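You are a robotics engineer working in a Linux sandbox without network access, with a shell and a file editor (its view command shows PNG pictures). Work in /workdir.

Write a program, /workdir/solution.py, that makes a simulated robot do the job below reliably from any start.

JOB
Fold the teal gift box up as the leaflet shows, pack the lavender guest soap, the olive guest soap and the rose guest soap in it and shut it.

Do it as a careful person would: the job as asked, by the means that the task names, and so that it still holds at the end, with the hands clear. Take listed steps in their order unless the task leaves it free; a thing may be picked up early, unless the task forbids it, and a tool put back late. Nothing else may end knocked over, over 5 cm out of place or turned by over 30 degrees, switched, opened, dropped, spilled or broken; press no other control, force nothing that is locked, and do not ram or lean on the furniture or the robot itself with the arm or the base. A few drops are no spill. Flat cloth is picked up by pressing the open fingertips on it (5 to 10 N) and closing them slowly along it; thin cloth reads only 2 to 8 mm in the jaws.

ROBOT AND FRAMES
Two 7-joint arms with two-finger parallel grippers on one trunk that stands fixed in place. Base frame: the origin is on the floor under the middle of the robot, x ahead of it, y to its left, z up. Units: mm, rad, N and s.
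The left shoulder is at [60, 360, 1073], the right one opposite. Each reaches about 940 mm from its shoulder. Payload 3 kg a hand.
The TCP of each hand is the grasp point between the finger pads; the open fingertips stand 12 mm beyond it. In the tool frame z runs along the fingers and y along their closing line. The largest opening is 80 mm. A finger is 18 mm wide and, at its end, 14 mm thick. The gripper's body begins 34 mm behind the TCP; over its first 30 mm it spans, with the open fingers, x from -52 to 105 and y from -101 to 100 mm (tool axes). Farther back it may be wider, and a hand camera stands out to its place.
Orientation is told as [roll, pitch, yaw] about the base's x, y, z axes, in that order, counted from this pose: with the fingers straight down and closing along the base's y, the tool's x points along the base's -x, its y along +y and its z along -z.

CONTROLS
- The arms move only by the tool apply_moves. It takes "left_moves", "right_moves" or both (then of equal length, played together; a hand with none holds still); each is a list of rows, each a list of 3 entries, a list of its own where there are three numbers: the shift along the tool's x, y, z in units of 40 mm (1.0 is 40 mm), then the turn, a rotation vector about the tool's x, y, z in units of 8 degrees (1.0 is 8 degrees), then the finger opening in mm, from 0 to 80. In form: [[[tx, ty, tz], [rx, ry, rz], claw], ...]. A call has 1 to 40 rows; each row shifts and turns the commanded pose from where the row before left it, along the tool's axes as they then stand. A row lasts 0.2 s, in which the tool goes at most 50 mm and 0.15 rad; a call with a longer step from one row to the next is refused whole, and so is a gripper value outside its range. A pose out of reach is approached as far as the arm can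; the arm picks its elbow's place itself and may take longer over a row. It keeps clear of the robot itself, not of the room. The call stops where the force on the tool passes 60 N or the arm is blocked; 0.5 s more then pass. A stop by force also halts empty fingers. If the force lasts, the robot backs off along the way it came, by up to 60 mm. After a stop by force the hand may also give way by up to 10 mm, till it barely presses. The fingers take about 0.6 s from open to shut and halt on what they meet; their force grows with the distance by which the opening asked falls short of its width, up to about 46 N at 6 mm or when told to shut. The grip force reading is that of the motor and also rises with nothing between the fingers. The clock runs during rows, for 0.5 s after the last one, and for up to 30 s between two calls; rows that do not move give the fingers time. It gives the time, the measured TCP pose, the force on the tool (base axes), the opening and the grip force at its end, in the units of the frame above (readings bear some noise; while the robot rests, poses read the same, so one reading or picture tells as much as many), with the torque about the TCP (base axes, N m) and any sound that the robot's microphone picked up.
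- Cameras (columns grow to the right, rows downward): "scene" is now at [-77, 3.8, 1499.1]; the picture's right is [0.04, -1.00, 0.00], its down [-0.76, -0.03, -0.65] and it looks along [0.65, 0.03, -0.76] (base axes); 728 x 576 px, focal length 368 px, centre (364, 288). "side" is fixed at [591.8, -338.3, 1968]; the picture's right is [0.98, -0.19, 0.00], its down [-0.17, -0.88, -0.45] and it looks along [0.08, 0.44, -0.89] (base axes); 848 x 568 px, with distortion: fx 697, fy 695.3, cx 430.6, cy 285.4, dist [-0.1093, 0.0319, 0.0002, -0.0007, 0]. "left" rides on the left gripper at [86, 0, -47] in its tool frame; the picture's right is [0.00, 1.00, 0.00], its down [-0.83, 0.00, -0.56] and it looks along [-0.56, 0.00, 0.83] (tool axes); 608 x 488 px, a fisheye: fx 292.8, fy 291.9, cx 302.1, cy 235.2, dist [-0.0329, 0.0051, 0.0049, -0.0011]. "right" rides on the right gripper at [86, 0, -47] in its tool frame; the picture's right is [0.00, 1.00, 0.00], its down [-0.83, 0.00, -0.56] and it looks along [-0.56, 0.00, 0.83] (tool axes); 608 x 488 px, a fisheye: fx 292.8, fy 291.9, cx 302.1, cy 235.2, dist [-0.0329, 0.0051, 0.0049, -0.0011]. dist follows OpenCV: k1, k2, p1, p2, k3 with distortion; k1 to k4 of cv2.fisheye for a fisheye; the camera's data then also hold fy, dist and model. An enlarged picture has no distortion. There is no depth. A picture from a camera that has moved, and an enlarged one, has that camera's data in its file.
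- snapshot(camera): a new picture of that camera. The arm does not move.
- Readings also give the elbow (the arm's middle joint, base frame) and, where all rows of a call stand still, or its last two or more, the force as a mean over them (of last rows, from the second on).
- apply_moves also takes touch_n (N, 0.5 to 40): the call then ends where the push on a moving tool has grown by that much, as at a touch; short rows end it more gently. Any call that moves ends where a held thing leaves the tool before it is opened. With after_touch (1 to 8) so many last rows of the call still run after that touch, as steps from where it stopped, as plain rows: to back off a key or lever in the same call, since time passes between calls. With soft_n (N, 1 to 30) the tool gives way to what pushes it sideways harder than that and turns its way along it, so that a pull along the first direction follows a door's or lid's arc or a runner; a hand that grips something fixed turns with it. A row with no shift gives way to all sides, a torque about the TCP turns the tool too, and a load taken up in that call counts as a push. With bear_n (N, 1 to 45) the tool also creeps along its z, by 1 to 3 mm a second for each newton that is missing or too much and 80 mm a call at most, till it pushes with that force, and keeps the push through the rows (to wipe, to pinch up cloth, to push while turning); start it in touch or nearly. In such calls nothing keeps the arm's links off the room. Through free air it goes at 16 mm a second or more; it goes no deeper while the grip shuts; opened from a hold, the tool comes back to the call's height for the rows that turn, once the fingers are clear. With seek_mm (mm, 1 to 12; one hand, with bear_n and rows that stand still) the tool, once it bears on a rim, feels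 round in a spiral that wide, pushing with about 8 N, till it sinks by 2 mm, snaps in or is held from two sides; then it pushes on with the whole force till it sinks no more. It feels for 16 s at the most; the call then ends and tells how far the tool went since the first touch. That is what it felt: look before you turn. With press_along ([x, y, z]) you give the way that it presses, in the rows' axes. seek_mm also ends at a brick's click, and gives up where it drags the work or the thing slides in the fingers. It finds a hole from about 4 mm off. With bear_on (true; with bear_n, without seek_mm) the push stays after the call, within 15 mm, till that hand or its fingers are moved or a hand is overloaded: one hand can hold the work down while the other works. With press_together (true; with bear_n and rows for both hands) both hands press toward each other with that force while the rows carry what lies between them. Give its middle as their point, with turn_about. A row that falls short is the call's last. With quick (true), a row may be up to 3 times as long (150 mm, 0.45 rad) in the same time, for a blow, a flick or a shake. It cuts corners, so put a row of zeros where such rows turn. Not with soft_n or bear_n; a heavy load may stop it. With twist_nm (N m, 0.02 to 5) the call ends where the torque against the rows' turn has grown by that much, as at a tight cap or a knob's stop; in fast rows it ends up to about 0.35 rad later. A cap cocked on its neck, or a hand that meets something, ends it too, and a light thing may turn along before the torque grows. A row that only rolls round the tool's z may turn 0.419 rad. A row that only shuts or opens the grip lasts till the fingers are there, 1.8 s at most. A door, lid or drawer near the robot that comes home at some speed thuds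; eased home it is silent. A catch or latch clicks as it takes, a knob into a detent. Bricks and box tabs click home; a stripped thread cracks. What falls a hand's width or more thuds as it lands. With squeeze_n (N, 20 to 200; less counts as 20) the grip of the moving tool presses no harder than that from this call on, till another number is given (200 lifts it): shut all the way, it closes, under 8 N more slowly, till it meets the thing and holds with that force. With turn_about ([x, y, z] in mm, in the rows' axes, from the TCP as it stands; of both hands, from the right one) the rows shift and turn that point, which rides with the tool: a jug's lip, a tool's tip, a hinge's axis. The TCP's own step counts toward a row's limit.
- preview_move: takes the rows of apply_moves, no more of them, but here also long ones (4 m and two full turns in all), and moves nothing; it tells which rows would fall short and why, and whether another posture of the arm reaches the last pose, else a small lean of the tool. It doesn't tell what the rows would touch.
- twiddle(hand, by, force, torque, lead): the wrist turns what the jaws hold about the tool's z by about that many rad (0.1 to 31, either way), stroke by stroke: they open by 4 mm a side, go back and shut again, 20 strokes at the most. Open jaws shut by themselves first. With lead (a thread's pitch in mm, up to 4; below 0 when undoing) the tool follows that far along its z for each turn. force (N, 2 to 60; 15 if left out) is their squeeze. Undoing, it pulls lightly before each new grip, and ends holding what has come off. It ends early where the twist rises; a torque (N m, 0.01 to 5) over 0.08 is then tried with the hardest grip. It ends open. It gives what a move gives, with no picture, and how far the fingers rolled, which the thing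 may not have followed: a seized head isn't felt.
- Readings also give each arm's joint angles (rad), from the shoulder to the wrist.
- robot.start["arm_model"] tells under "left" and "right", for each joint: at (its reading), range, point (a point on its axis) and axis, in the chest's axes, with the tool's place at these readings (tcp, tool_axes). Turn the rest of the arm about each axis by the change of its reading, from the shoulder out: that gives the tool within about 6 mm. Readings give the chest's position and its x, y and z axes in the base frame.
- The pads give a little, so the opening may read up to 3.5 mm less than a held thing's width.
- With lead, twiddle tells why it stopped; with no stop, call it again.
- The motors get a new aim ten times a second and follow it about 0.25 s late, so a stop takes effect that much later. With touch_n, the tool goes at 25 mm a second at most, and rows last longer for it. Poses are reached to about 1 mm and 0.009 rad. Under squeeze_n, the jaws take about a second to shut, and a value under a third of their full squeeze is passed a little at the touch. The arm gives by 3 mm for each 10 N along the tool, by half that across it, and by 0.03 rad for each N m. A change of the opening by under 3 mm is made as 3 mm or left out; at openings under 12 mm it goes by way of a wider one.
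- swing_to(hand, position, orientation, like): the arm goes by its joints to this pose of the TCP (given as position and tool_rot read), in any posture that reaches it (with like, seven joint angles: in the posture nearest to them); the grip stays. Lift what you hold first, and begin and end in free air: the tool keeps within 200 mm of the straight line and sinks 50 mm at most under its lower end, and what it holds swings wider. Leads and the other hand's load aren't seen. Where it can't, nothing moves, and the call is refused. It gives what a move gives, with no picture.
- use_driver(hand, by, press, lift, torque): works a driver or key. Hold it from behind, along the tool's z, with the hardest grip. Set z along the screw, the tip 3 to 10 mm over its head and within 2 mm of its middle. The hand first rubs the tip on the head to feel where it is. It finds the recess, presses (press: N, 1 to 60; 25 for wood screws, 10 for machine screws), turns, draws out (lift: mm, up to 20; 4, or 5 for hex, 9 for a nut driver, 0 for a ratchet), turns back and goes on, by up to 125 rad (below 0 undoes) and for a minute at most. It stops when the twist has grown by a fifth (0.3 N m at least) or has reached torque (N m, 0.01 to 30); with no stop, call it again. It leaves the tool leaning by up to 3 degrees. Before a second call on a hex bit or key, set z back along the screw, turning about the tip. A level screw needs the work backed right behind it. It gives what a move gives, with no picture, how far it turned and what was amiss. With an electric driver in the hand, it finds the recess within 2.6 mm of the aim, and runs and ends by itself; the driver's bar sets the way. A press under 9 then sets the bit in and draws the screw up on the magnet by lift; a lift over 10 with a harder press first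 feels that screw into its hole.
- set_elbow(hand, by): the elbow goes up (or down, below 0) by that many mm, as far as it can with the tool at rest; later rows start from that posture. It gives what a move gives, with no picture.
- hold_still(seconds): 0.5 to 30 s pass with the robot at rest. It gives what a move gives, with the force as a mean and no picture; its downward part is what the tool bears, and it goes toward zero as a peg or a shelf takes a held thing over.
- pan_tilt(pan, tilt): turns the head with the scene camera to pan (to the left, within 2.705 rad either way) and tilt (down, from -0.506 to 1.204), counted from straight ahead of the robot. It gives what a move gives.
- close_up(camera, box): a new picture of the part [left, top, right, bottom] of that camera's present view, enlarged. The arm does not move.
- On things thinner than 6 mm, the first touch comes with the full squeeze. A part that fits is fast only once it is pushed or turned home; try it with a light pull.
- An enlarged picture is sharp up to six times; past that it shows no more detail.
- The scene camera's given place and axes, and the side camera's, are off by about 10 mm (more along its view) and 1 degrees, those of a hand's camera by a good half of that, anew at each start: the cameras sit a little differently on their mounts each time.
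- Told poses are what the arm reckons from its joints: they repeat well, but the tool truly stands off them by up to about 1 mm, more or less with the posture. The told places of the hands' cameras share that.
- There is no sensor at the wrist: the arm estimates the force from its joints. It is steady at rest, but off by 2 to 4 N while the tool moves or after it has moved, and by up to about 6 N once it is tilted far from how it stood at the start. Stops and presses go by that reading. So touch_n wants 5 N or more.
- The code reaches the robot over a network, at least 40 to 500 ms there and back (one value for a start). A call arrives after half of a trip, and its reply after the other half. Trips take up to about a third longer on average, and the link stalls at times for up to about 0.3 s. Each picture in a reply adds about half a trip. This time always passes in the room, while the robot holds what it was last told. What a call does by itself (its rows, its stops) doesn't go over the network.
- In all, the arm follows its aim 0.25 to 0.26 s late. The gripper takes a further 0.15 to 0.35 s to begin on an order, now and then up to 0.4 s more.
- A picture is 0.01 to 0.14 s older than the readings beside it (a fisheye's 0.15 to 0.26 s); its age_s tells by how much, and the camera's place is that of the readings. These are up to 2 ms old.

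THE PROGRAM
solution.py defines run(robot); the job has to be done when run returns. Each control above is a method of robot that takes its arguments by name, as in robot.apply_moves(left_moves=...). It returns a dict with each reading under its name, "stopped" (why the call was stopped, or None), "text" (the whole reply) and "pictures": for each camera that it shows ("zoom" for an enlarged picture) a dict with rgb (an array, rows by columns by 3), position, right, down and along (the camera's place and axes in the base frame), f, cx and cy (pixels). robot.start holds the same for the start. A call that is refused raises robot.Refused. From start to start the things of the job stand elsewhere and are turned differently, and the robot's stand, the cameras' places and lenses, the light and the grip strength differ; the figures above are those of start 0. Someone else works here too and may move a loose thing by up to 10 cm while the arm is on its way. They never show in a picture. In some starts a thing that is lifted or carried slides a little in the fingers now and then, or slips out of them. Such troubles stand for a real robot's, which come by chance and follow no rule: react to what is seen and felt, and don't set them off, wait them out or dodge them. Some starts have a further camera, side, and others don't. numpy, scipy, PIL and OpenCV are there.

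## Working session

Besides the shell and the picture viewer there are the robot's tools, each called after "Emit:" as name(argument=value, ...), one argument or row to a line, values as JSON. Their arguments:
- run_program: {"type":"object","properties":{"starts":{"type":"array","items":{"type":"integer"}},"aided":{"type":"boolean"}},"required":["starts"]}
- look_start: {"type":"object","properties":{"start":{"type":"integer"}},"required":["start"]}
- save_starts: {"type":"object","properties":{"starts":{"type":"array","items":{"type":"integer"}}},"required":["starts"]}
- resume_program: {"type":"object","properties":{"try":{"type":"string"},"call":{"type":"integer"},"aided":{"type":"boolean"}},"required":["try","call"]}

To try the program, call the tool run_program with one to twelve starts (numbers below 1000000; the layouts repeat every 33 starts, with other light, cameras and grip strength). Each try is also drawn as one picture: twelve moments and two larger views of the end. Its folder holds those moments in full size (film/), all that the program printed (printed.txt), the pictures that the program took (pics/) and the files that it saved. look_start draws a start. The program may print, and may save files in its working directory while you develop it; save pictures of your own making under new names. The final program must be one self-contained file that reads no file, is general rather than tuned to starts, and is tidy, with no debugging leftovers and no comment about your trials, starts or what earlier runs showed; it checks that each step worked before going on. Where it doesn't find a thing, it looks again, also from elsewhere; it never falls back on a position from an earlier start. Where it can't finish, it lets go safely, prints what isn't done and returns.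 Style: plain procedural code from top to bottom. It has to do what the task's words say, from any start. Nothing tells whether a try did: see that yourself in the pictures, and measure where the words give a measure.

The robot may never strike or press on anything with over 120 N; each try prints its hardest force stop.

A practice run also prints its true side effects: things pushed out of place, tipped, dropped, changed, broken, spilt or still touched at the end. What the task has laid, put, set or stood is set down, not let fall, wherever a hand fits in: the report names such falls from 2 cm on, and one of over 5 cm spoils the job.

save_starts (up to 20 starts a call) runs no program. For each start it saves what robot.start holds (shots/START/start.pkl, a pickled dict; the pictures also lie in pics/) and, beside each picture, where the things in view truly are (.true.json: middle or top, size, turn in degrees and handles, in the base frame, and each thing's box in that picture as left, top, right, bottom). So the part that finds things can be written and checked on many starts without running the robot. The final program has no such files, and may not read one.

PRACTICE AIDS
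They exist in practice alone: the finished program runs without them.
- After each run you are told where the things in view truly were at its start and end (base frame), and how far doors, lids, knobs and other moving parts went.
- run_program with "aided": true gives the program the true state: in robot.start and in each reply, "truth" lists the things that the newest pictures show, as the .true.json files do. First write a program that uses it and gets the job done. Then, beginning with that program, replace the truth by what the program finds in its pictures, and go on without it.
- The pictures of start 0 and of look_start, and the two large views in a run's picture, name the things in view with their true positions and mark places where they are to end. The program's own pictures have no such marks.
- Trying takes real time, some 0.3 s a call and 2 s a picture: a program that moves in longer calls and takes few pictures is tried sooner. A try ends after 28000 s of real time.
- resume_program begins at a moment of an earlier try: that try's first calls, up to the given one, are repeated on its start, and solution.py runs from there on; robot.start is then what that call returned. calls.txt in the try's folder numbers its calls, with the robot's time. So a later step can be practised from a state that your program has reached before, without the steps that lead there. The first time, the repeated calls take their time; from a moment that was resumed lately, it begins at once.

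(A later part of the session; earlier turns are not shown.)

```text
truly, at the end (base frame, mm): teal gift box middle [626.0, 191.0, 751.0], turned -18.0 degrees; lavender guest soap middle [667.0, 182.0, 763.0], turned -108.0 degrees; teal gift box inside top [627.0, 192.0, 752.0], turned -18.0 degrees; olive guest soap middle [625.0, 193.0, 763.0], turned -108.0 degrees; rose guest soap middle [589.0, 210.0, 763.0], turned -108.0 degrees; teal gift box left back ear middle [578.0, 268.0, 775.0], turned to 89.5 degrees (shut 90.0, open 0.0); teal gift box left lid wing middle [541.0, 223.0, 778.0], turned to 93.7 degrees (shut 90.0, open 0.0); teal gift box left side middle [534.0, 220.0, 775.0], turned to 89.8 degrees (shut 90.0, open 0.0)
truly, parts that move: teal gift box left side turns from 90 (shut) to 0 (open) degrees: 0 at the start, 0 to 134.9 on the way, 89.8 at the end; teal gift box left front ear turns from 90 (shut) to 0 (open) degrees: -0 at the start, -1.3 to 123.6 on the way, 89.6 at the end; teal gift box left back ear turns from 90 (shut) to 0 (open) degrees: 0 at the start, -1.3 to 149.7 on the way, 89.5 at the end; teal gift box left lid wing turns from 90 (shut) to 0 (open) degrees: 0 at the start, 0 to 161.3 on the way, 93.7 at the end; teal gift box front wall turns from 90 (shut) to 0 (open) degrees: -0 at the start, -0 to 90.5 on the way, 89.4 at the end; teal gift box back wall turns from 90 (shut) to 0 (open) degrees: -0 at the start, -0.6 to 90.5 on the way, 87.6 at the end; teal gift box wall top turns from 90 (shut) to 0 (open) degrees: -0 at the start, -0.8 to 97.9 on the way, 91.4 at the end; teal gift box inner wall turns from 90 (shut) to 0 (open) degrees: -0 at the start, -0.5 to 112.4 on the way, 87.8 at the end
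pack_soap: the rose soap was not set down in the box
The box is folded, packed and shut.

start 1131: the program ran to its end; ended at 1443 s after 620 calls; force stops 0; side effects: none; picture: runs/144_start1131/film.png
truly, at the start (base frame, mm): teal gift box middle [604.0, 285.0, 736.0], turned 6.0 degrees; lavender guest soap middle [695.0, 26.0, 755.0], turned 136.0 degrees; teal gift box inside top [604.0, 287.0, 738.0], turned 6.0 degrees; olive guest soap middle [643.0, -23.0, 755.0], turned 133.0 degrees; rose guest soap middle [590.0, -72.0, 755.0], turned 130.0 degrees; soap drying board middle [643.0, -23.0, 740.0], turned 133.0 degrees; hand towel middle [580.0, -400.0, 1167.0], its own corners [[459.0, -406.0, 1039.0], [698.0, -408.0, 1041.0], [695.0, -385.0, 1049.0], [462.0, -395.0, 1051.0]], 6% lying open; teal gift box left back ear middle [476.0, 358.0, 736.0], turned to 0.0 degrees (shut 90.0, open 0.0); teal gift box back wall middle [596.0, 370.0, 736.0], turned to -0.0 degrees (shut 90.0, open 0.0); teal gift box left lid wing middle [478.0, 442.0, 736.0], turned to 0.0 degrees (shut 90.0, open 0.0); teal gift box left side middle [484.0, 273.0, 736.0], turned to 0.0 degrees (shut 90.0, open 0.0); teal gift box lid middle [588.0, 450.0, 736.0], turned to -0.0 degrees (shut 90.0, open 0.0); teal gift box lid flap middle [580.0, 526.0, 736.0], turned to 0.0 degrees (shut 90.0, open 0.0); teal gift box left front ear middle [493.0, 186.0, 736.0], turned to -0.0 degrees (shut 90.0, open 0.0); teal gift box front wall middle [613.0, 200.0, 736.0], turned to -0.0 degrees (shut 90.0, open 0.0); teal gift box right back ear middle [716.0, 382.0, 736.0], turned to 0.0 degrees (shut 90.0, open 0.0)
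truly, at the end (base frame, mm): teal gift box middle [501.0, 155.0, 736.0], turned 0.0 degrees; lavender guest soap middle [542.0, 161.0, 748.0], turned 90.0 degrees; teal gift box inside top [501.0, 157.0, 738.0], turned 0.0 degrees; olive guest soap middle [500.0, 162.0, 748.0], turned 89.0 degrees; rose guest soap middle [457.0, 163.0, 748.0], turned 89.0 degrees; hand towel middle [580.0, -400.0, 1167.0], its own corners [[459.0, -406.0, 1039.0], [698.0, -408.0, 1041.0], [695.0, -385.0, 1049.0], [462.0, -395.0, 1051.0]], 6% lying open; teal gift box left back ear middle [432.0, 214.0, 760.0], turned to 89.5 degrees (shut 90.0, open 0.0); teal gift box back wall middle [501.0, 217.0, 760.0], turned to 88.7 degrees (shut 90.0, open 0.0); teal gift box left lid wing middle [410.0, 160.0, 763.0], turned to 94.8 degrees (shut 90.0, open 0.0); teal gift box left side middle [404.0, 156.0, 760.0], turned to 89.7 degrees (shut 90.0, open 0.0)
truly, parts that move: teal gift box left back ear turns from 90 (shut) to 0 (open) degrees: 0 at the start, 0 to 150.3 on the way, 89.5 at the end; teal gift box back wall turns from 90 (shut) to 0 (open) degrees: -0 at the start, -1.1 to 90.5 on the way, 88.7 at the end; teal gift box left lid wing turns from 90 (shut) to 0 (open) degrees: 0 at the start, 0 to 161.5 on the way, 94.8 at the end; teal gift box left side turns from 90 (shut) to 0 (open) degrees: 0 at the start, 0 to 133.5 on the way, 89.7 at the end; teal gift box lid turns from 90 (shut) to 0 (open) degrees: -0 at the start, -0.4 to 94.7 on the way, 94.7 at the end; teal gift box lid flap turns from 90 (shut) to 0 (open) degrees: 0 at the start, 0 to 113.4 on the way, 85.2 at the end; teal gift box left front ear turns from 90 (shut) to 0 (open) degrees: -0 at the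 start, -0 to 130.8 on the way, 89.6 at the end; teal gift box front wall turns from 90 (shut) to 0 (open) degrees: -0 at the start, -0 to 95.6 on the way, 89.4 at the end
The box is folded, packed and shut.

start 1132: the program ran to its end; ended at 1116 s after 566 calls; force stops 0; side effects: none; picture: runs/144_start1132/film.png
truly, at the start (base frame, mm): teal gift box middle [583.0, 199.0, 743.0], turned -34.0 degrees; lavender guest soap middle [587.0, -118.0, 762.0], turned 143.0 degrees; teal gift box inside top [584.0, 200.0, 744.0], turned -34.0 degrees; olive guest soap middle [540.0, -173.0, 762.0], turned 140.0 degrees; rose guest soap middle [493.0, -228.0, 762.0], turned 137.0 degrees; teal gift box back wall middle [630.0, 270.0, 743.0], turned to -0.0 degrees (shut 90.0, open 0.0); teal gift box right back ear middle [731.0, 203.0, 743.0], turned to 0.0 degrees (shut 90.0, open 0.0); teal gift box right side middle [684.0, 132.0, 743.0], turned to 0.0 degrees (shut 90.0, open 0.0); teal gift box lid middle [675.0, 337.0, 743.0], turned to -0.0 degrees (shut 90.0, open 0.0); teal gift box front wall middle [536.0, 127.0, 743.0], turned to -0.0 degrees (shut 90.0, open 0.0); teal gift box right lid wing middle [768.0, 279.0, 743.0], turned to 0.0 degrees (shut 90.0, open 0.0); teal gift box left back ear middle [530.0, 336.0, 743.0], turned to 0.0 degrees (shut 90.0, open 0.0); teal gift box left side middle [482.0, 265.0, 743.0], turned to 0.0 degrees (shut 90.0, open 0.0); soap drying board middle [540.0, -173.0, 746.0], turned 140.0 degrees; teal gift box wall top middle [521.0, 104.0, 743.0], turned to -0.0 degrees (shut 90.0, open 0.0); teal gift box right front ear middle [635.0, 59.0, 743.0], turned to -0.0 degrees (shut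 90.0, open 0.0)
truly, at the end (base frame, mm): teal gift box middle [533.0, 115.0, 743.0], turned 7.0 degrees; lavender guest soap middle [571.0, 127.0, 755.0], turned 96.0 degrees; teal gift box inside top [532.0, 117.0, 744.0], turned 7.0 degrees; olive guest soap middle [528.0, 123.0, 755.0], turned 96.0 degrees; rose guest soap middle [484.0, 117.0, 755.0], turned 96.0 degrees; hand towel middle [604.0, -461.0, 1174.0], its own corners [[485.0, -479.0, 1046.0], [723.0, -458.0, 1048.0], [718.0, -436.0, 1056.0], [487.0, -468.0, 1057.0]], 6% lying open; soap drying board middle [540.0, -173.0, 746.0], turned 140.0 degrees; small yellow t-shirt middle [655.0, 628.0, 771.0], its own corners (two of the hem, then the upper outer ends) [[603.0, 605.0, 743.0], [608.0, 669.0, 742.0], [625.0, 720.0, 742.0], [701.0, 615.0, 742.0]], the middle of its top edge [637.0, 677.0, 774.0], 21% lying open; teal gift box left back ear middle [457.0, 165.0, 767.0], turned to 89.4 degrees (shut 90.0, open 0.0)
truly, parts that move: teal gift box back wall turns from 90 (shut) to 0 (open) degrees: -0 at the start, -0.6 to 90.5 on the way, 87.9 at the end; teal gift box right back ear turns from 90 (shut) to 0 (open) degrees: 0 at the start, 0 to 151.4 on the way, 89.4 at the end; teal gift box right side turns from 90 (shut) to 0 (open) degrees: 0 at the start, 0 to 132.4 on the way, 89.7 at the end; teal gift box lid turns from 90 (shut) to 0 (open) degrees: -0 at the start, -0.6 to 95.1 on the way, 95.1 at the end; teal gift box front wall turns from 90 (shut) to 0 (open) degrees: -0 at the start, -0 to 90.5 on the way, 89.4 at the end; teal gift box right lid wing turns from 90 (shut) to 0 (open) degrees: 0 at the start, 0 to 162 on the way, 93.5 at the end; teal gift box left back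 ear turns from 90 (shut) to 0 (open) degrees: 0 at the start, -0.1 to 151.5 on the way, 89.4 at the end; teal gift box left side turns from 90 (shut) to 0 (open) degrees: 0 at the start, 0 to 134.1 on the way, 89.7 at the end
The box is folded, packed and shut.

start 1133: the program ran to its end; ended at 1294 s after 660 calls; force stops 0; side effects: none; picture: runs/144_start1133/film.png
truly, at the start (base frame, mm): teal gift box middle [645.0, 329.0, 739.0], turned 47.0 degrees; lavender guest soap middle [659.0, -68.0, 758.0], turned -55.0 degrees; teal gift box inside top [643.0, 330.0, 741.0], turned 47.0 degrees; olive guest soap middle [720.0, -30.0, 758.0], turned -58.0 degrees; rose guest soap middle [781.0, 9.0, 758.0], turned -61.0 degrees; hand towel middle [687.0, -355.0, 1171.0], its own corners [[568.0, -373.0, 1043.0], [805.0, -351.0, 1044.0], [800.0, -328.0, 1053.0], [569.0, -362.0, 1054.0]], 6% lying open; teal gift box left back ear middle [500.0, 298.0, 739.0], turned to 0.0 degrees (shut 90.0, open 0.0); teal gift box left lid wing middle [446.0, 363.0, 739.0], turned to 0.0 degrees (shut 90.0, open 0.0); soap drying board middle [720.0, -30.0, 743.0], turned -58.0 degrees; teal gift box back wall middle [582.0, 387.0, 739.0], turned to -0.0 degrees (shut 90.0, open 0.0); teal gift box lid middle [522.0, 441.0, 739.0], turned to -0.0 degrees (shut 90.0, open 0.0); teal gift box left side middle [563.0, 240.0, 739.0], turned to 0.0 degrees (shut 90.0, open 0.0); teal gift box lid flap middle [467.0, 493.0, 739.0], turned to 0.0 degrees (shut 90.0, open 0.0); teal gift box left front ear middle [627.0, 181.0, 739.0], turned to -0.0 degrees (shut 90.0, open 0.0); teal gift box right lid wing middle [595.0, 524.0, 739.0], turned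 to 0.0 degrees (shut 90.0, open 0.0); teal gift box front wall middle [708.0, 270.0, 739.0], turned to -0.0 degrees (shut 90.0, open 0.0)
truly, at the end (base frame, mm): teal gift box middle [549.0, 163.0, 739.0], turned 5.0 degrees; lavender guest soap middle [586.0, 175.0, 751.0], turned -87.0 degrees; teal gift box inside top [549.0, 165.0, 741.0], turned 5.0 degrees; olive guest soap middle [543.0, 171.0, 751.0], turned -86.0 degrees; rose guest soap middle [502.0, 169.0, 751.0], turned 94.0 degrees; hand towel middle [687.0, -355.0, 1171.0], its own corners [[568.0, -373.0, 1043.0], [805.0, -351.0, 1044.0], [800.0, -328.0, 1053.0], [569.0, -362.0, 1054.0]], 6% lying open; teal gift box left back ear middle [475.0, 216.0, 764.0], turned to 89.4 degrees (shut 90.0, open 0.0); teal gift box back wall middle [545.0, 226.0, 764.0], turned to 87.6 degrees (shut 90.0, open 0.0); teal gift box left lid wing middle [458.0, 161.0, 767.0], turned to 91.4 degrees (shut 90.0, open 0.0)
truly, parts that move: teal gift box left back ear turns from 90 (shut) to 0 (open) degrees: 0 at the start, 0 to 149.2 on the way, 89.4 at the end; teal gift box left lid wing turns from 90 (shut) to 0 (open) degrees: 0 at the start, 0 to 158.5 on the way, 91.4 at the end; teal gift box back wall turns from 90 (shut) to 0 (open) degrees: -0 at the start, -0.5 to 90.5 on the way, 87.6 at the end; teal gift box lid turns from 90 (shut) to 0 (open) degrees: -0 at the start, -0.4 to 95.2 on the way, 95.2 at the end; teal gift box left side turns from 90 (shut) to 0 (open) degrees: 0 at the start, 0 to 132.9 on the way, 89.7 at the end; teal gift box lid flap turns from 90 (shut) to 0 (open) degrees: 0 at the start, 0 to 113.1 on the way, 84.4 at the end; teal gift box left front ear turns from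 90 (shut) to 0 (open) degrees: -0 at the start, -0 to 129.9 on the way, 89.6 at the end; teal gift box right lid wing turns from 90 (shut) to 0 (open) degrees: 0 at the start, 0 to 160.9 on the way, 92.5 at the end
pack_soap: the right hand did not get where it was sent (stopped in row 1 (right hand): the held thing left the tool; the commanded pose is now the measured one)
The box is folded, packed and shut.

start 1134: the program ran to its end; ended at 1340 s after 565 calls; force stops 0; side effects: none; picture: runs/144_start1134/film.png
truly, at the start (base frame, mm): teal gift box middle [657.0, 175.0, 745.0], turned 16.0 degrees; lavender guest soap middle [870.0, -111.0, 764.0], turned 108.0 degrees; teal gift box inside top [656.0, 176.0, 747.0], turned 16.0 degrees; olive guest soap middle [801.0, -130.0, 764.0], turned 105.0 degrees; rose guest soap middle [731.0, -148.0, 764.0], turned 102.0 degrees; hand towel middle [653.0, -415.0, 1177.0], its own corners [[532.0, -415.0, 1049.0], [770.0, -428.0, 1051.0], [769.0, -405.0, 1059.0], [535.0, -404.0, 1060.0]], 6% lying open; teal gift box back wall middle [634.0, 257.0, 745.0], turned to -0.0 degrees (shut 90.0, open 0.0); teal gift box lid middle [612.0, 335.0, 745.0], turned to -0.0 degrees (shut 90.0, open 0.0); teal gift box right side middle [773.0, 207.0, 745.0], turned to 0.0 degrees (shut 90.0, open 0.0); teal gift box right back ear middle [750.0, 289.0, 745.0], turned to 0.0 degrees (shut 90.0, open 0.0); teal gift box front wall middle [680.0, 92.0, 745.0], turned to -0.0 degrees (shut 90.0, open 0.0); teal gift box left side middle [540.0, 142.0, 745.0], turned to 0.0 degrees (shut 90.0, open 0.0); teal gift box left back ear middle [518.0, 225.0, 745.0], turned to 0.0 degrees (shut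 90.0, open 0.0); teal gift box wall top middle [687.0, 66.0, 745.0], turned to -0.0 degrees (shut 90.0, open 0.0); teal gift box right lid wing middle [717.0, 367.0, 745.0], turned to 0.0 degrees (shut 90.0, open 0.0); teal gift box left lid wing middle [506.0, 308.0, 745.0], turned to 0.0 degrees (shut 90.0, open 0.0)
truly, at the end (base frame, mm): teal gift box middle [613.0, 54.0, 745.0], turned -1.0 degrees; lavender guest soap middle [658.0, 59.0, 757.0], turned -92.0 degrees; teal gift box inside top [613.0, 56.0, 747.0], turned -1.0 degrees; olive guest soap middle [615.0, 60.0, 757.0], turned 88.0 degrees; rose guest soap middle [574.0, 62.0, 757.0], turned 88.0 degrees; hand towel middle [653.0, -415.0, 1177.0], its own corners [[532.0, -415.0, 1049.0], [770.0, -428.0, 1051.0], [769.0, -405.0, 1059.0], [535.0, -404.0, 1060.0]], 6% lying open
truly, parts that move: teal gift box back wall turns from 90 (shut) to 0 (open) degrees: -0 at the start, -0.7 to 90.5 on the way, 87.5 at the end; teal gift box lid turns from 90 (shut) to 0 (open) degrees: -0 at the start, -0.4 to 94.7 on the way, 94.7 at the end; teal gift box right side turns from 90 (shut) to 0 (open) degrees: 0 at the start, 0 to 133.3 on the way, 89.6 at the end; teal gift box right back ear turns from 90 (shut) to 0 (open) degrees: 0 at the start, 0 to 150 on the way, 89.4 at the end; teal gift box front wall turns from 90 (shut) to 0 (open) degrees: -0 at the start, -0 to 90.5 on the way, 89.4 at the end; teal gift box left side turns from 90 (shut) to 0 (open) degrees: 0 at the start, 0 to 132.8 on the way, 89.6 at the end; teal gift box left back ear turns from 90 (shut) to 0 (open) degrees: 0 at the start, 0 to 148.9 on the way, 89.4 at the end; teal gift box wall top turns from 90 (shut)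 to 0 (open) degrees: -0 at the start, -1.2 to 92.4 on the way, 91.7 at the end
The box is folded, packed and shut.

start 1135: the program ran to its end; ended at 1215 s after 573 calls; force stops 0; side effects: none; picture: runs/144_start1135/film.png
truly, at the start (base frame, mm): teal gift box middle [626.0, 175.0, 743.0], turned -83.0 degrees; lavender guest soap middle [749.0, -143.0, 762.0], turned -19.0 degrees; teal gift box inside top [628.0, 175.0, 744.0], turned -83.0 degrees; olive guest soap middle [776.0, -77.0, 762.0], turned -22.0 degrees; rose guest soap middle [803.0, -10.0, 762.0], turned -25.0 degrees; hand towel middle [724.0, -410.0, 1174.0], its own corners [[604.0, -426.0, 1046.0], [842.0, -408.0, 1048.0], [837.0, -385.0, 1056.0], [606.0, -415.0, 1057.0]], 6% lying open; teal gift box left front ear middle [525.0, 284.0, 743.0], turned to -0.0 degrees (shut 90.0, open 0.0); soap drying board middle [776.0, -77.0, 746.0], turned -22.0 degrees; teal gift box left side middle [612.0, 295.0, 743.0], turned to 0.0 degrees (shut 90.0, open 0.0); teal gift box left back ear middle [697.0, 305.0, 743.0], turned to 0.0 degrees (shut 90.0, open 0.0); teal gift box front wall middle [541.0, 165.0, 743.0], turned to -0.0 degrees (shut 90.0, open 0.0); teal gift box wall top middle [514.0, 162.0, 743.0], turned to -0.0 degrees (shut 90.0, open 0.0); teal gift box inner wall middle [487.0, 159.0, 743.0], turned to -0.0 degrees (shut 90.0, open 0.0); teal gift box back wall middle [711.0, 185.0, 743.0], turned to -0.0 degrees (shut 90.0, open 0.0); teal gift box right side middle [640.0, 55.0, 743.0], turned to 0.0 degrees (shut 90.0, open 0.0); teal gift box right front ear middle [554.0, 45.0, 743.0], turned to -0.0 degrees (shut 90.0, open 0.0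)
truly, at the end (base frame, mm): teal gift box middle [594.0, 80.0, 743.0], turned 4.0 degrees; lavender guest soap middle [634.0, 91.0, 755.0], turned -86.0 degrees; teal gift box inside top [594.0, 81.0, 744.0], turned 4.0 degrees; olive guest soap middle [592.0, 86.0, 755.0], turned -86.0 degrees; rose guest soap middle [551.0, 87.0, 755.0], turned -87.0 degrees; hand towel middle [724.0, -410.0, 1174.0], its own corners [[604.0, -426.0, 1046.0], [842.0, -408.0, 1048.0], [837.0, -385.0, 1056.0], [606.0, -415.0, 1057.0]], 6% lying open
truly, parts that move: teal gift box left front ear turns from 90 (shut) to 0 (open) degrees: -0 at the start, -0 to 128.9 on the way, 89.6 at the end; teal gift box left side turns from 90 (shut) to 0 (open) degrees: 0 at the start, 0 to 134.1 on the way, 89.8 at the end; teal gift box left back ear turns from 90 (shut) to 0 (open) degrees: 0 at the start, 0 to 148 on the way, 89.4 at the end; teal gift box front wall turns from 90 (shut) to 0 (open) degrees: -0 at the start, -0 to 90.6 on the way, 89.4 at the end; teal gift box wall top turns from 90 (shut) to 0 (open) degrees: -0 at the start, -1 to 98.4 on the way, 93.7 at the end; teal gift box inner wall turns from 90 (shut) to 0 (open) degrees: -0 at the start, -0.7 to 103.9 on the way, 85.4 at the end; teal gift box back wall turns from 90 (shut) to 0 (open) degrees: -0 at the start, -0.6 to 90.5 on the way, 87.6 at the end; teal gift box right side turns from 90 (shut) to 0 (open) degrees: 0 at the start, 0 to 133 on the way, 89.8 at the end
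pack_soap: the fingers did not get the lavender soap
The box is folded, packed and shut.
```

```bash
cd /workdir && cat dev/ends.py; python dev/ends.py 144
```

```text
import sys,glob
from PIL import Image,ImageDraw
ds=sorted(glob.glob(f'runs/{sys.argv[1]}_start*'))
o=Image.new('RGB',(4*400,3*320))
for k,d in enumerate(ds):
    f=sorted(glob.glob(d+'/pics/*_zoom.png'))[-1]
    i=Image.open(f).convert('RGB'); i.thumbnail((400,320)); ImageDraw.Draw(i).text((5,5),d.split('start')[1],fill=(0,0,0)); o.paste(i,((k%4)*400,(k//4)*320))
o.save('/tmp/a.png')
```

View /tmp/a.png

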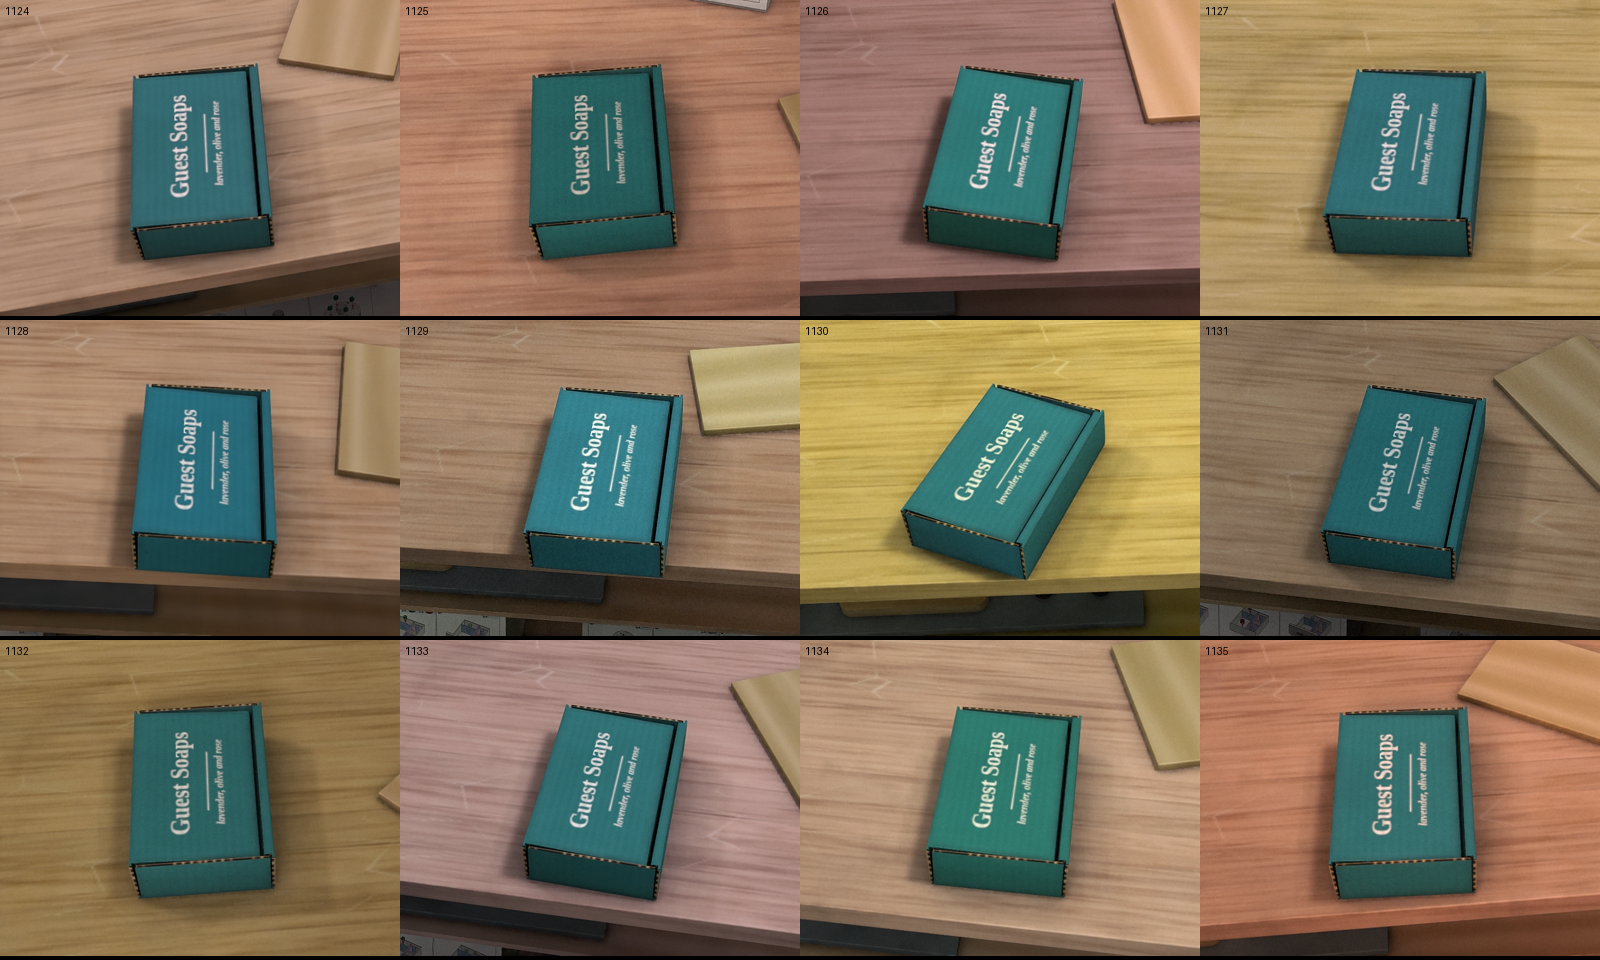

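Emit:
run_program(
  starts=[1136,1137,1138,1139,1140,1141,1142,1143,1144,1145,1146,1147],
)

```text
start 1136: the program ran to its end; ended at 1160 s after 568 calls; force stops 0; side effects: none; picture: runs/145_start1136/film.png
truly, at the start (base frame, mm): teal gift box middle [600.0, -25.0, 742.0], turned -34.0 degrees; lavender guest soap middle [562.0, -360.0, 761.0], turned -68.0 degrees; teal gift box inside top [601.0, -23.0, 744.0], turned -34.0 degrees; olive guest soap middle [630.0, -336.0, 761.0], turned -71.0 degrees; rose guest soap middle [698.0, -313.0, 761.0], turned -74.0 degrees; soap drying board middle [630.0, -336.0, 746.0], turned -71.0 degrees; teal gift box back wall middle [648.0, 47.0, 742.0], turned to -0.0 degrees (shut 90.0, open 0.0); teal gift box left back ear middle [547.0, 113.0, 742.0], turned to 0.0 degrees (shut 90.0, open 0.0); hand towel middle [512.0, -666.0, 1173.0], its own corners [[393.0, -646.0, 1045.0], [626.0, -698.0, 1047.0], [628.0, -675.0, 1055.0], [398.0, -636.0, 1057.0]], 6% lying open; teal gift box left side middle [500.0, 42.0, 742.0], turned to 0.0 degrees (shut 90.0, open 0.0); teal gift box lid middle [692.0, 114.0, 742.0], turned to -0.0 degrees (shut 90.0, open 0.0); teal gift box left lid wing middle [603.0, 177.0, 742.0], turned to 0.0 degrees (shut 90.0, open 0.0); teal gift box front wall middle [553.0, -96.0, 742.0], turned to -0.0 degrees (shut 90.0, open 0.0); teal gift box right back ear middle [748.0, -20.0, 742.0], turned to 0.0 degrees (shut 90.0, open 0.0); teal gift box right side middle [701.0, -91.0, 742.0], turned to 0.0 degrees (shut 90.0, open 0.0); teal gift box inner wall middle [523.0, -141.0, 742.0], turned to -0.0 degrees (shut 90.0, open 0.0)
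truly, at the end (base frame, mm): teal gift box middle [614.0, -46.0, 742.0], turned -6.0 degrees; lavender guest soap middle [653.0, -46.0, 754.0], turned -97.0 degrees; teal gift box inside top [614.0, -44.0, 744.0], turned -6.0 degrees; olive guest soap middle [611.0, -37.0, 754.0], turned -97.0 degrees; rose guest soap middle [569.0, -35.0, 754.0], turned -97.0 degrees; hand towel middle [512.0, -666.0, 1173.0], its own corners [[393.0, -646.0, 1045.0], [626.0, -698.0, 1047.0], [628.0, -675.0, 1055.0], [398.0, -636.0, 1057.0]], 6% lying open; teal gift box left front ear middle [540.0, -97.0, 766.0], turned to 89.6 degrees (shut 90.0, open 0.0); teal gift box wall top middle [607.0, -104.0, 790.0], turned to 91.5 degrees (shut 90.0, open 0.0)
truly, parts that move: teal gift box back wall turns from 90 (shut) to 0 (open) degrees: -0 at the start, -0.7 to 90.5 on the way, 87.6 at the end; teal gift box left back ear turns from 90 (shut) to 0 (open) degrees: 0 at the start, -0.2 to 147.5 on the way, 89.4 at the end; teal gift box left side turns from 90 (shut) to 0 (open) degrees: 0 at the start, 0 to 134.3 on the way, 89.8 at the end; teal gift box lid turns from 90 (shut) to 0 (open) degrees: -0 at the start, -0.3 to 95.7 on the way, 95.7 at the end; teal gift box left lid wing turns from 90 (shut) to 0 (open) degrees: 0 at the start, 0 to 161 on the way, 93.5 at the end; teal gift box front wall turns from 90 (shut) to 0 (open) degrees: -0 at the start, -0 to 91.8 on the way, 89.4 at the end; teal gift box right back ear turns from 90 (shut) to 0 (open) degrees: 0 at the start, -0.3 to 150.6 on the way, 89.4 at the end; teal gift box right side turns from 90 (shut) to 0 (open) degrees: 0 at the start, 0 to 134.3 on the way, 89.8 at the end
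pack_soap: the olive soap slipped out of the fingers
The box is folded, packed and shut.

start 1137: the program ran to its end; ended at 1119 s after 534 calls; force stops 0; side effects: none; picture: runs/145_start1137/film.png
truly, at the start (base frame, mm): teal gift box middle [561.0, 67.0, 746.0], turned -127.0 degrees; lavender guest soap middle [518.0, -186.0, 765.0], turned -147.0 degrees; teal gift box inside top [562.0, 66.0, 747.0], turned -127.0 degrees; olive guest soap middle [554.0, -249.0, 765.0], turned -150.0 degrees; rose guest soap middle [590.0, -311.0, 765.0], turned -153.0 degrees; teal gift box front wall middle [493.0, 119.0, 746.0], turned to -0.0 degrees (shut 90.0, open 0.0); teal gift box wall top middle [471.0, 136.0, 746.0], turned to -0.0 degrees (shut 90.0, open 0.0); teal gift box inner wall middle [450.0, 152.0, 746.0], turned to -0.0 degrees (shut 90.0, open 0.0); teal gift box left front ear middle [565.0, 216.0, 746.0], turned to -0.0 degrees (shut 90.0, open 0.0); teal gift box left side middle [634.0, 163.0, 746.0], turned to 0.0 degrees (shut 90.0, open 0.0); soap drying board middle [554.0, -249.0, 749.0], turned -150.0 degrees; teal gift box right front ear middle [418.0, 24.0, 746.0], turned to -0.0 degrees (shut 90.0, open 0.0); teal gift box back wall middle [629.0, 15.0, 746.0], turned to -0.0 degrees (shut 90.0, open 0.0); teal gift box right side middle [488.0, -29.0, 746.0], turned to 0.0 degrees (shut 90.0, open 0.0); hand towel middle [523.0, -535.0, 1177.0], its own corners [[403.0, -521.0, 1049.0], [638.0, -562.0, 1051.0], [639.0, -539.0, 1059.0], [408.0, -511.0, 1060.0]], 6% lying open; teal gift box left back ear middle [702.0, 111.0, 746.0], turned to 0.0 degrees (shut 90.0, open 0.0)
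truly, at the end (base frame, mm): teal gift box middle [590.0, 57.0, 746.0], turned -1.0 degrees; lavender guest soap middle [630.0, 62.0, 758.0], turned 89.0 degrees; teal gift box inside top [590.0, 59.0, 747.0], turned -1.0 degrees; olive guest soap middle [587.0, 62.0, 758.0], turned 89.0 degrees; rose guest soap middle [545.0, 63.0, 758.0], turned 88.0 degrees; hand towel middle [523.0, -535.0, 1177.0], its own corners [[403.0, -521.0, 1049.0], [638.0, -562.0, 1051.0], [639.0, -539.0, 1059.0], [408.0, -511.0, 1060.0]], 6% lying open; soap drying board middle [554.0, -249.0, 749.0], turned -150.0 degrees
truly, parts that move: teal gift box front wall turns from 90 (shut) to 0 (open) degrees: -0 at the start, -0 to 90.6 on the way, 89.4 at the end; teal gift box wall top turns from 90 (shut) to 0 (open) degrees: -0 at the start, -0.1 to 96.2 on the way, 89.5 at the end; teal gift box inner wall turns from 90 (shut) to 0 (open) degrees: -0 at the start, -0.1 to 112.7 on the way, 89.6 at the end; teal gift box left front ear turns from 90 (shut) to 0 (open) degrees: -0 at the start, -0 to 125.9 on the way, 89.6 at the end; teal gift box left side turns from 90 (shut) to 0 (open) degrees: 0 at the start, 0 to 133.1 on the way, 89.8 at the end; teal gift box right front ear turns from 90 (shut) to 0 (open) degrees: -0 at the start, -0 to 127.9 on the way, 89.6 at the end; teal gift box back wall turns from 90 (shut) to 0 (open) degrees: -0 at the start, -0.6 to 90.5 on the way, 87.6 at the end; teal gift box right side turns from 90 (shut) to 0 (open) degrees: 0 at the start, 0 to 133.3 on the way, 89.8 at the end
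The box is folded, packed and shut.

start 1138: the program ran to its end; ended at 1470 s after 607 calls; force stops 0; side effects: none; picture: runs/145_start1138/film.png
truly, at the start (base frame, mm): teal gift box middle [551.0, 91.0, 745.0], turned 106.0 degrees; lavender guest soap middle [546.0, -267.0, 764.0], turned 70.0 degrees; teal gift box inside top [550.0, 91.0, 746.0], turned 106.0 degrees; olive guest soap middle [480.0, -239.0, 764.0], turned 67.0 degrees; rose guest soap middle [414.0, -211.0, 764.0], turned 64.0 degrees; soap drying board middle [480.0, -239.0, 748.0], turned 67.0 degrees; teal gift box right front ear middle [602.0, 231.0, 745.0], turned to -0.0 degrees (shut 90.0, open 0.0); teal gift box wall top middle [660.0, 123.0, 745.0], turned to 0.0 degrees (shut 90.0, open 0.0); teal gift box front wall middle [634.0, 115.0, 745.0], turned to -0.0 degrees (shut 90.0, open 0.0); teal gift box inner wall middle [686.0, 130.0, 745.0], turned to 0.0 degrees (shut 90.0, open 0.0); hand towel middle [443.0, -577.0, 1176.0], its own corners [[325.0, -554.0, 1048.0], [556.0, -613.0, 1050.0], [559.0, -590.0, 1058.0], [330.0, -544.0, 1059.0]], 6% lying open; teal gift box right side middle [518.0, 207.0, 745.0], turned to 0.0 degrees (shut 90.0, open 0.0); teal gift box left lid wing middle [419.0, -61.0, 745.0], turned to 0.0 degrees (shut 90.0, open 0.0); teal gift box left back ear middle [503.0, -48.0, 745.0], turned to 0.0 degrees (shut 90.0, open 0.0); teal gift box left front ear middle [669.0, 0.0, 745.0], turned to -0.0 degrees (shut 90.0, open 0.0); teal gift box right back ear middle [436.0, 184.0, 745.0], turned to 0.0 degrees (shut 90.0, open 0.0)
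truly, at the end (base frame, mm): teal gift box middle [600.0, 33.0, 745.0], turned -1.0 degrees; lavender guest soap middle [641.0, 41.0, 757.0], turned 89.0 degrees; teal gift box inside top [600.0, 35.0, 746.0], turned -1.0 degrees; olive guest soap middle [598.0, 41.0, 757.0], turned 89.0 degrees; rose guest soap middle [560.0, 43.0, 765.0], turned -91.0 degrees; hand towel middle [443.0, -577.0, 1176.0], its own corners [[325.0, -554.0, 1048.0], [556.0, -613.0, 1050.0], [559.0, -590.0, 1058.0], [330.0, -544.0, 1059.0]], 6% lying open; soap drying board middle [480.0, -239.0, 748.0], turned 67.0 degrees
truly, parts that move: teal gift box right front ear turns from 90 (shut) to 0 (open) degrees: -0 at the start, -0 to 131.2 on the way, 89.6 at the end; teal gift box wall top turns from 90 (shut) to 0 (open) degrees: 0 at the start, -0.4 to 97.5 on the way, 91.5 at the end; teal gift box front wall turns from 90 (shut) to 0 (open) degrees: -0 at the start, -0 to 90.5 on the way, 89.4 at the end; teal gift box inner wall turns from 90 (shut) to 0 (open) degrees: 0 at the start, -0.9 to 109.1 on the way, 87.6 at the end; teal gift box right side turns from 90 (shut) to 0 (open) degrees: 0 at the start, 0 to 132.2 on the way, 89.8 at the end; teal gift box left lid wing turns from 90 (shut) to 0 (open) degrees: 0 at the start, 0 to 161.3 on the way, 93.3 at the end; teal gift box left back ear turns from 90 (shut) to 0 (open) degrees: 0 at the start, -0.3 to 149.8 on the way, 89.4 at the end; teal gift box left front ear turns from 90 (shut) to 0 (open) degrees: -0 at the start, -0.3 to 130.2 on the way, 89.6 at the end
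The box is folded, packed and shut.

start 1139: the program ran to its end; ended at 1286 s after 583 calls; force stops 0; side effects: none; picture: runs/145_start1139/film.png
truly, at the start (base frame, mm): teal gift box middle [552.0, 159.0, 736.0], turned 18.0 degrees; lavender guest soap middle [504.0, -148.0, 755.0], turned -73.0 degrees; teal gift box inside top [552.0, 161.0, 737.0], turned 18.0 degrees; olive guest soap middle [574.0, -131.0, 755.0], turned -76.0 degrees; rose guest soap middle [644.0, -114.0, 755.0], turned -79.0 degrees; hand towel middle [587.0, -412.0, 1167.0], its own corners [[468.0, -430.0, 1039.0], [706.0, -409.0, 1041.0], [701.0, -386.0, 1049.0], [470.0, -419.0, 1050.0]], 6% lying open; teal gift box back wall middle [527.0, 241.0, 736.0], turned to -0.0 degrees (shut 90.0, open 0.0); teal gift box lid middle [502.0, 318.0, 736.0], turned to -0.0 degrees (shut 90.0, open 0.0); teal gift box left back ear middle [412.0, 204.0, 736.0], turned to 0.0 degrees (shut 90.0, open 0.0); teal gift box left side middle [437.0, 123.0, 736.0], turned to 0.0 degrees (shut 90.0, open 0.0); teal gift box right back ear middle [642.0, 277.0, 736.0], turned to 0.0 degrees (shut 90.0, open 0.0); teal gift box front wall middle [578.0, 77.0, 736.0], turned to -0.0 degrees (shut 90.0, open 0.0); teal gift box right side middle [667.0, 195.0, 736.0], turned to 0.0 degrees (shut 90.0, open 0.0); teal gift box left lid wing middle [397.0, 287.0, 736.0], turned to 0.0 degrees (shut 90.0, open 0.0); teal gift box wall top middle [587.0, 51.0, 736.0], turned to -0.0 degrees (shut 90.0, open 0.0); soap drying board middle [574.0, -131.0, 739.0], turned -76.0 degrees
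truly, at the end (base frame, mm): teal gift box middle [512.0, 125.0, 736.0], turned 10.0 degrees; lavender guest soap middle [552.0, 139.0, 748.0], turned -81.0 degrees; teal gift box inside top [512.0, 127.0, 737.0], turned 10.0 degrees; olive guest soap middle [511.0, 133.0, 748.0], turned -81.0 degrees; rose guest soap middle [472.0, 127.0, 748.0], turned -81.0 degrees; hand towel middle [587.0, -412.0, 1167.0], its own corners [[468.0, -430.0, 1039.0], [706.0, -409.0, 1041.0], [701.0, -386.0, 1049.0], [470.0, -419.0, 1050.0]], 6% lying open; teal gift box left back ear middle [434.0, 171.0, 760.0], turned to 89.6 degrees (shut 90.0, open 0.0); teal gift box back wall middle [502.0, 186.0, 760.0], turned to 89.9 degrees (shut 90.0, open 0.0)
truly, parts that move: teal gift box back wall turns from 90 (shut) to 0 (open) degrees: -0 at the start, -0.7 to 90.5 on the way, 89.9 at the end; teal gift box lid turns from 90 (shut) to 0 (open) degrees: -0 at the start, -0.5 to 92.9 on the way, 92.9 at the end; teal gift box left back ear turns from 90 (shut) to 0 (open) degrees: 0 at the start, 0 to 149.9 on the way, 89.6 at the end; teal gift box left side turns from 90 (shut) to 0 (open) degrees: 0 at the start, 0 to 133.5 on the way, 89.5 at the end; teal gift box right back ear turns from 90 (shut) to 0 (open) degrees: 0 at the start, 0 to 150.5 on the way, 89.6 at the end; teal gift box front wall turns from 90 (shut) to 0 (open) degrees: -0 at the start, -0 to 94.8 on the way, 89.4 at the end; teal gift box right side turns from 90 (shut) to 0 (open) degrees: 0 at the start, 0 to 132.8 on the way, 89.5 at the end; teal gift box left lid wing turns from 90 (shut) to 0 (open) degrees: 0 at the start, 0 to 160 on the way, 93.6 at the end
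The box is folded, packed and shut.

start 1140: the program ran to its end; ended at 1198 s after 605 calls; force stops 0; side effects: none; picture: runs/145_start1140/film.png
truly, at the start (base frame, mm): teal gift box middle [519.0, 292.0, 750.0], turned -7.0 degrees; lavender guest soap middle [468.0, -38.0, 769.0], turned -84.0 degrees; teal gift box inside top [520.0, 294.0, 751.0], turned -7.0 degrees; olive guest soap middle [540.0, -35.0, 769.0], turned -87.0 degrees; rose guest soap middle [612.0, -31.0, 769.0], turned -90.0 degrees; hand towel middle [693.0, -367.0, 1181.0], its own corners [[577.0, -400.0, 1053.0], [810.0, -348.0, 1055.0], [802.0, -326.0, 1063.0], [577.0, -389.0, 1064.0]], 6% lying open; teal gift box left back ear middle [410.0, 392.0, 750.0], turned to 0.0 degrees (shut 90.0, open 0.0); teal gift box back wall middle [530.0, 378.0, 750.0], turned to -0.0 degrees (shut 90.0, open 0.0); teal gift box left side middle [400.0, 307.0, 750.0], turned to 0.0 degrees (shut 90.0, open 0.0); teal gift box left lid wing middle [431.0, 474.0, 750.0], turned to 0.0 degrees (shut 90.0, open 0.0); teal gift box lid middle [540.0, 458.0, 750.0], turned to -0.0 degrees (shut 90.0, open 0.0); teal gift box left front ear middle [389.0, 220.0, 750.0], turned to -0.0 degrees (shut 90.0, open 0.0); teal gift box lid flap middle [549.0, 533.0, 750.0], turned to 0.0 degrees (shut 90.0, open 0.0); teal gift box front wall middle [509.0, 207.0, 750.0], turned to -0.0 degrees (shut 90.0, open 0.0); teal gift box right back ear middle [649.0, 362.0, 750.0], turned to 0.0 degrees (shut 90.0, open 0.0); teal gift box right lid wing middle [649.0, 447.0, 750.0], turned to 0.0 degrees (shut 90.0, open 0.0)
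truly, at the end (base frame, mm): teal gift box middle [483.0, 204.0, 750.0], turned 14.0 degrees; lavender guest soap middle [520.0, 220.0, 762.0], turned -76.0 degrees; teal gift box inside top [482.0, 205.0, 751.0], turned 14.0 degrees; olive guest soap middle [480.0, 211.0, 762.0], turned -76.0 degrees; rose guest soap middle [439.0, 201.0, 762.0], turned -77.0 degrees; hand towel middle [693.0, -367.0, 1181.0], its own corners [[577.0, -400.0, 1053.0], [810.0, -348.0, 1055.0], [802.0, -326.0, 1063.0], [577.0, -389.0, 1064.0]], 6% lying open; teal gift box left back ear middle [401.0, 243.0, 774.0], turned to 89.4 degrees (shut 90.0, open 0.0); teal gift box back wall middle [467.0, 264.0, 774.0], turned to 87.6 degrees (shut 90.0, open 0.0); teal gift box right back ear middle [536.0, 277.0, 774.0], turned to 89.4 degrees (shut 90.0, open 0.0); teal gift box lid middle [481.0, 210.0, 795.0], turned to 95.5 degrees (shut 90.0, open 0.0); teal gift box left lid wing middle [393.0, 186.0, 777.0], turned to 92.2 degrees (shut 90.0, open 0.0); teal gift box left side middle [389.0, 180.0, 774.0], turned to 89.8 degrees (shut 90.0, open 0.0); teal gift box right lid wing middle [570.0, 231.0, 777.0], turned to 92.8 degrees (shut 90.0, open 0.0); teal gift box right side middle [576.0, 227.0, 774.0], turned to 89.8 degrees (shut 90.0, open 0.0); small yellow t-shirt middle [599.0, 719.0, 778.0], its own corners (two of the hem, then the upper outer ends) [[551.0, 690.0, 750.0], [547.0, 754.0, 750.0], [557.0, 807.0, 749.0], [646.0, 713.0, 749.0]], the middle of its top edge [575.0, 766.0, 781.0], 21% lying open; teal gift box wall top middle [497.0, 147.0, 798.0], turned to 92.4 degrees (shut 90.0, open 0.0)
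truly, parts that move: teal gift box left back ear turns from 90 (shut) to 0 (open) degrees: 0 at the start, 0 to 148.4 on the way, 89.4 at the end; teal gift box back wall turns from 90 (shut) to 0 (open) degrees: -0 at the start, -0.6 to 90.5 on the way, 87.6 at the end; teal gift box left side turns from 90 (shut) to 0 (open) degrees: 0 at the start, 0 to 133.4 on the way, 89.8 at the end; teal gift box left lid wing turns from 90 (shut) to 0 (open) degrees: 0 at the start, 0 to 160 on the way, 92.2 at the end; teal gift box lid turns from 90 (shut) to 0 (open) degrees: -0 at the start, -0.4 to 95.5 on the way, 95.5 at the end; teal gift box left front ear turns from 90 (shut) to 0 (open) degrees: -0 at the start, -0 to 130.4 on the way, 89.6 at the end; teal gift box lid flap turns from 90 (shut) to 0 (open) degrees: 0 at the start, 0 to 114.2 on the way, 84.1 at the end; teal gift box front wall turns from 90 (shut) to 0 (open) degrees: -0 at the start, -0 to 92.5 on the way, 89.4 at the end
pack_soap: the fingers did not get the rose soap
The box is folded, packed and shut.

start 1141: the program ran to its end; ended at 1207 s after 594 calls; force stops 0; side effects: none; picture: runs/145_start1141/film.png
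truly, at the start (base frame, mm): teal gift box middle [578.0, 254.0, 747.0], turned 20.0 degrees; lavender guest soap middle [659.0, -68.0, 766.0], turned -35.0 degrees; teal gift box inside top [578.0, 256.0, 748.0], turned 20.0 degrees; olive guest soap middle [703.0, -11.0, 766.0], turned -38.0 degrees; rose guest soap middle [747.0, 46.0, 766.0], turned -41.0 degrees; teal gift box lid middle [523.0, 411.0, 747.0], turned to -0.0 degrees (shut 90.0, open 0.0); teal gift box back wall middle [550.0, 335.0, 747.0], turned to -0.0 degrees (shut 90.0, open 0.0); teal gift box right lid wing middle [625.0, 450.0, 747.0], turned to 0.0 degrees (shut 90.0, open 0.0); teal gift box right back ear middle [663.0, 375.0, 747.0], turned to 0.0 degrees (shut 90.0, open 0.0); teal gift box lid flap middle [497.0, 482.0, 747.0], turned to 0.0 degrees (shut 90.0, open 0.0); hand towel middle [744.0, -344.0, 1178.0], its own corners [[627.0, -376.0, 1050.0], [861.0, -327.0, 1052.0], [854.0, -305.0, 1060.0], [628.0, -364.0, 1061.0]], 6% lying open; teal gift box left lid wing middle [418.0, 377.0, 747.0], turned to 0.0 degrees (shut 90.0, open 0.0); teal gift box left back ear middle [436.0, 294.0, 747.0], turned to 0.0 degrees (shut 90.0, open 0.0); teal gift box right side middle [692.0, 295.0, 747.0], turned to 0.0 degrees (shut 90.0, open 0.0); teal gift box left side middle [465.0, 214.0, 747.0], turned to 0.0 degrees (shut 90.0, open 0.0); teal gift box front wall middle [607.0, 173.0, 747.0], turned to -0.0 degrees (shut 90.0, open 0.0)
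truly, at the end (base frame, mm): teal gift box middle [552.0, 155.0, 747.0], turned 10.0 degrees; lavender guest soap middle [589.0, 167.0, 759.0], turned -82.0 degrees; teal gift box inside top [552.0, 156.0, 748.0], turned 10.0 degrees; olive guest soap middle [545.0, 161.0, 759.0], turned -81.0 degrees; rose guest soap middle [505.0, 154.0, 759.0], turned 99.0 degrees; hand towel middle [744.0, -344.0, 1178.0], its own corners [[627.0, -376.0, 1050.0], [861.0, -327.0, 1052.0], [854.0, -305.0, 1060.0], [628.0, -364.0, 1061.0]], 6% lying open; teal gift box left back ear middle [473.0, 201.0, 771.0], turned to 89.4 degrees (shut 90.0, open 0.0); teal gift box back wall middle [541.0, 217.0, 771.0], turned to 87.5 degrees (shut 90.0, open 0.0)
truly, parts that move: teal gift box lid turns from 90 (shut) to 0 (open) degrees: -0 at the start, -0.6 to 95 on the way, 95 at the end; teal gift box back wall turns from 90 (shut) to 0 (open) degrees: -0 at the start, -0.5 to 90.5 on the way, 87.5 at the end; teal gift box right lid wing turns from 90 (shut) to 0 (open) degrees: 0 at the start, 0 to 161.2 on the way, 94.1 at the end; teal gift box right back ear turns from 90 (shut) to 0 (open) degrees: 0 at the start, 0 to 151.4 on the way, 89.4 at the end; teal gift box lid flap turns from 90 (shut) to 0 (open) degrees: 0 at the start, 0 to 115.6 on the way, 84.6 at the end; teal gift box left lid wing turns from 90 (shut) to 0 (open) degrees: 0 at the start, 0 to 159.4 on the way, 93.1 at the end; teal gift box left back ear turns from 90 (shut) to 0 (open) degrees: 0 at the start, 0 to 149.6 on the way, 89.4 at the end; teal gift box right side turns from 90 (shut) to 0 (open) degrees: 0 at the start, 0 to 132.2 on the way, 89.7 at the end
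The box is folded, packed and shut.

start 1142: the program ran to its end; ended at 1186 s after 580 calls; force stops 0; side effects: none; picture: runs/145_start1142/film.png
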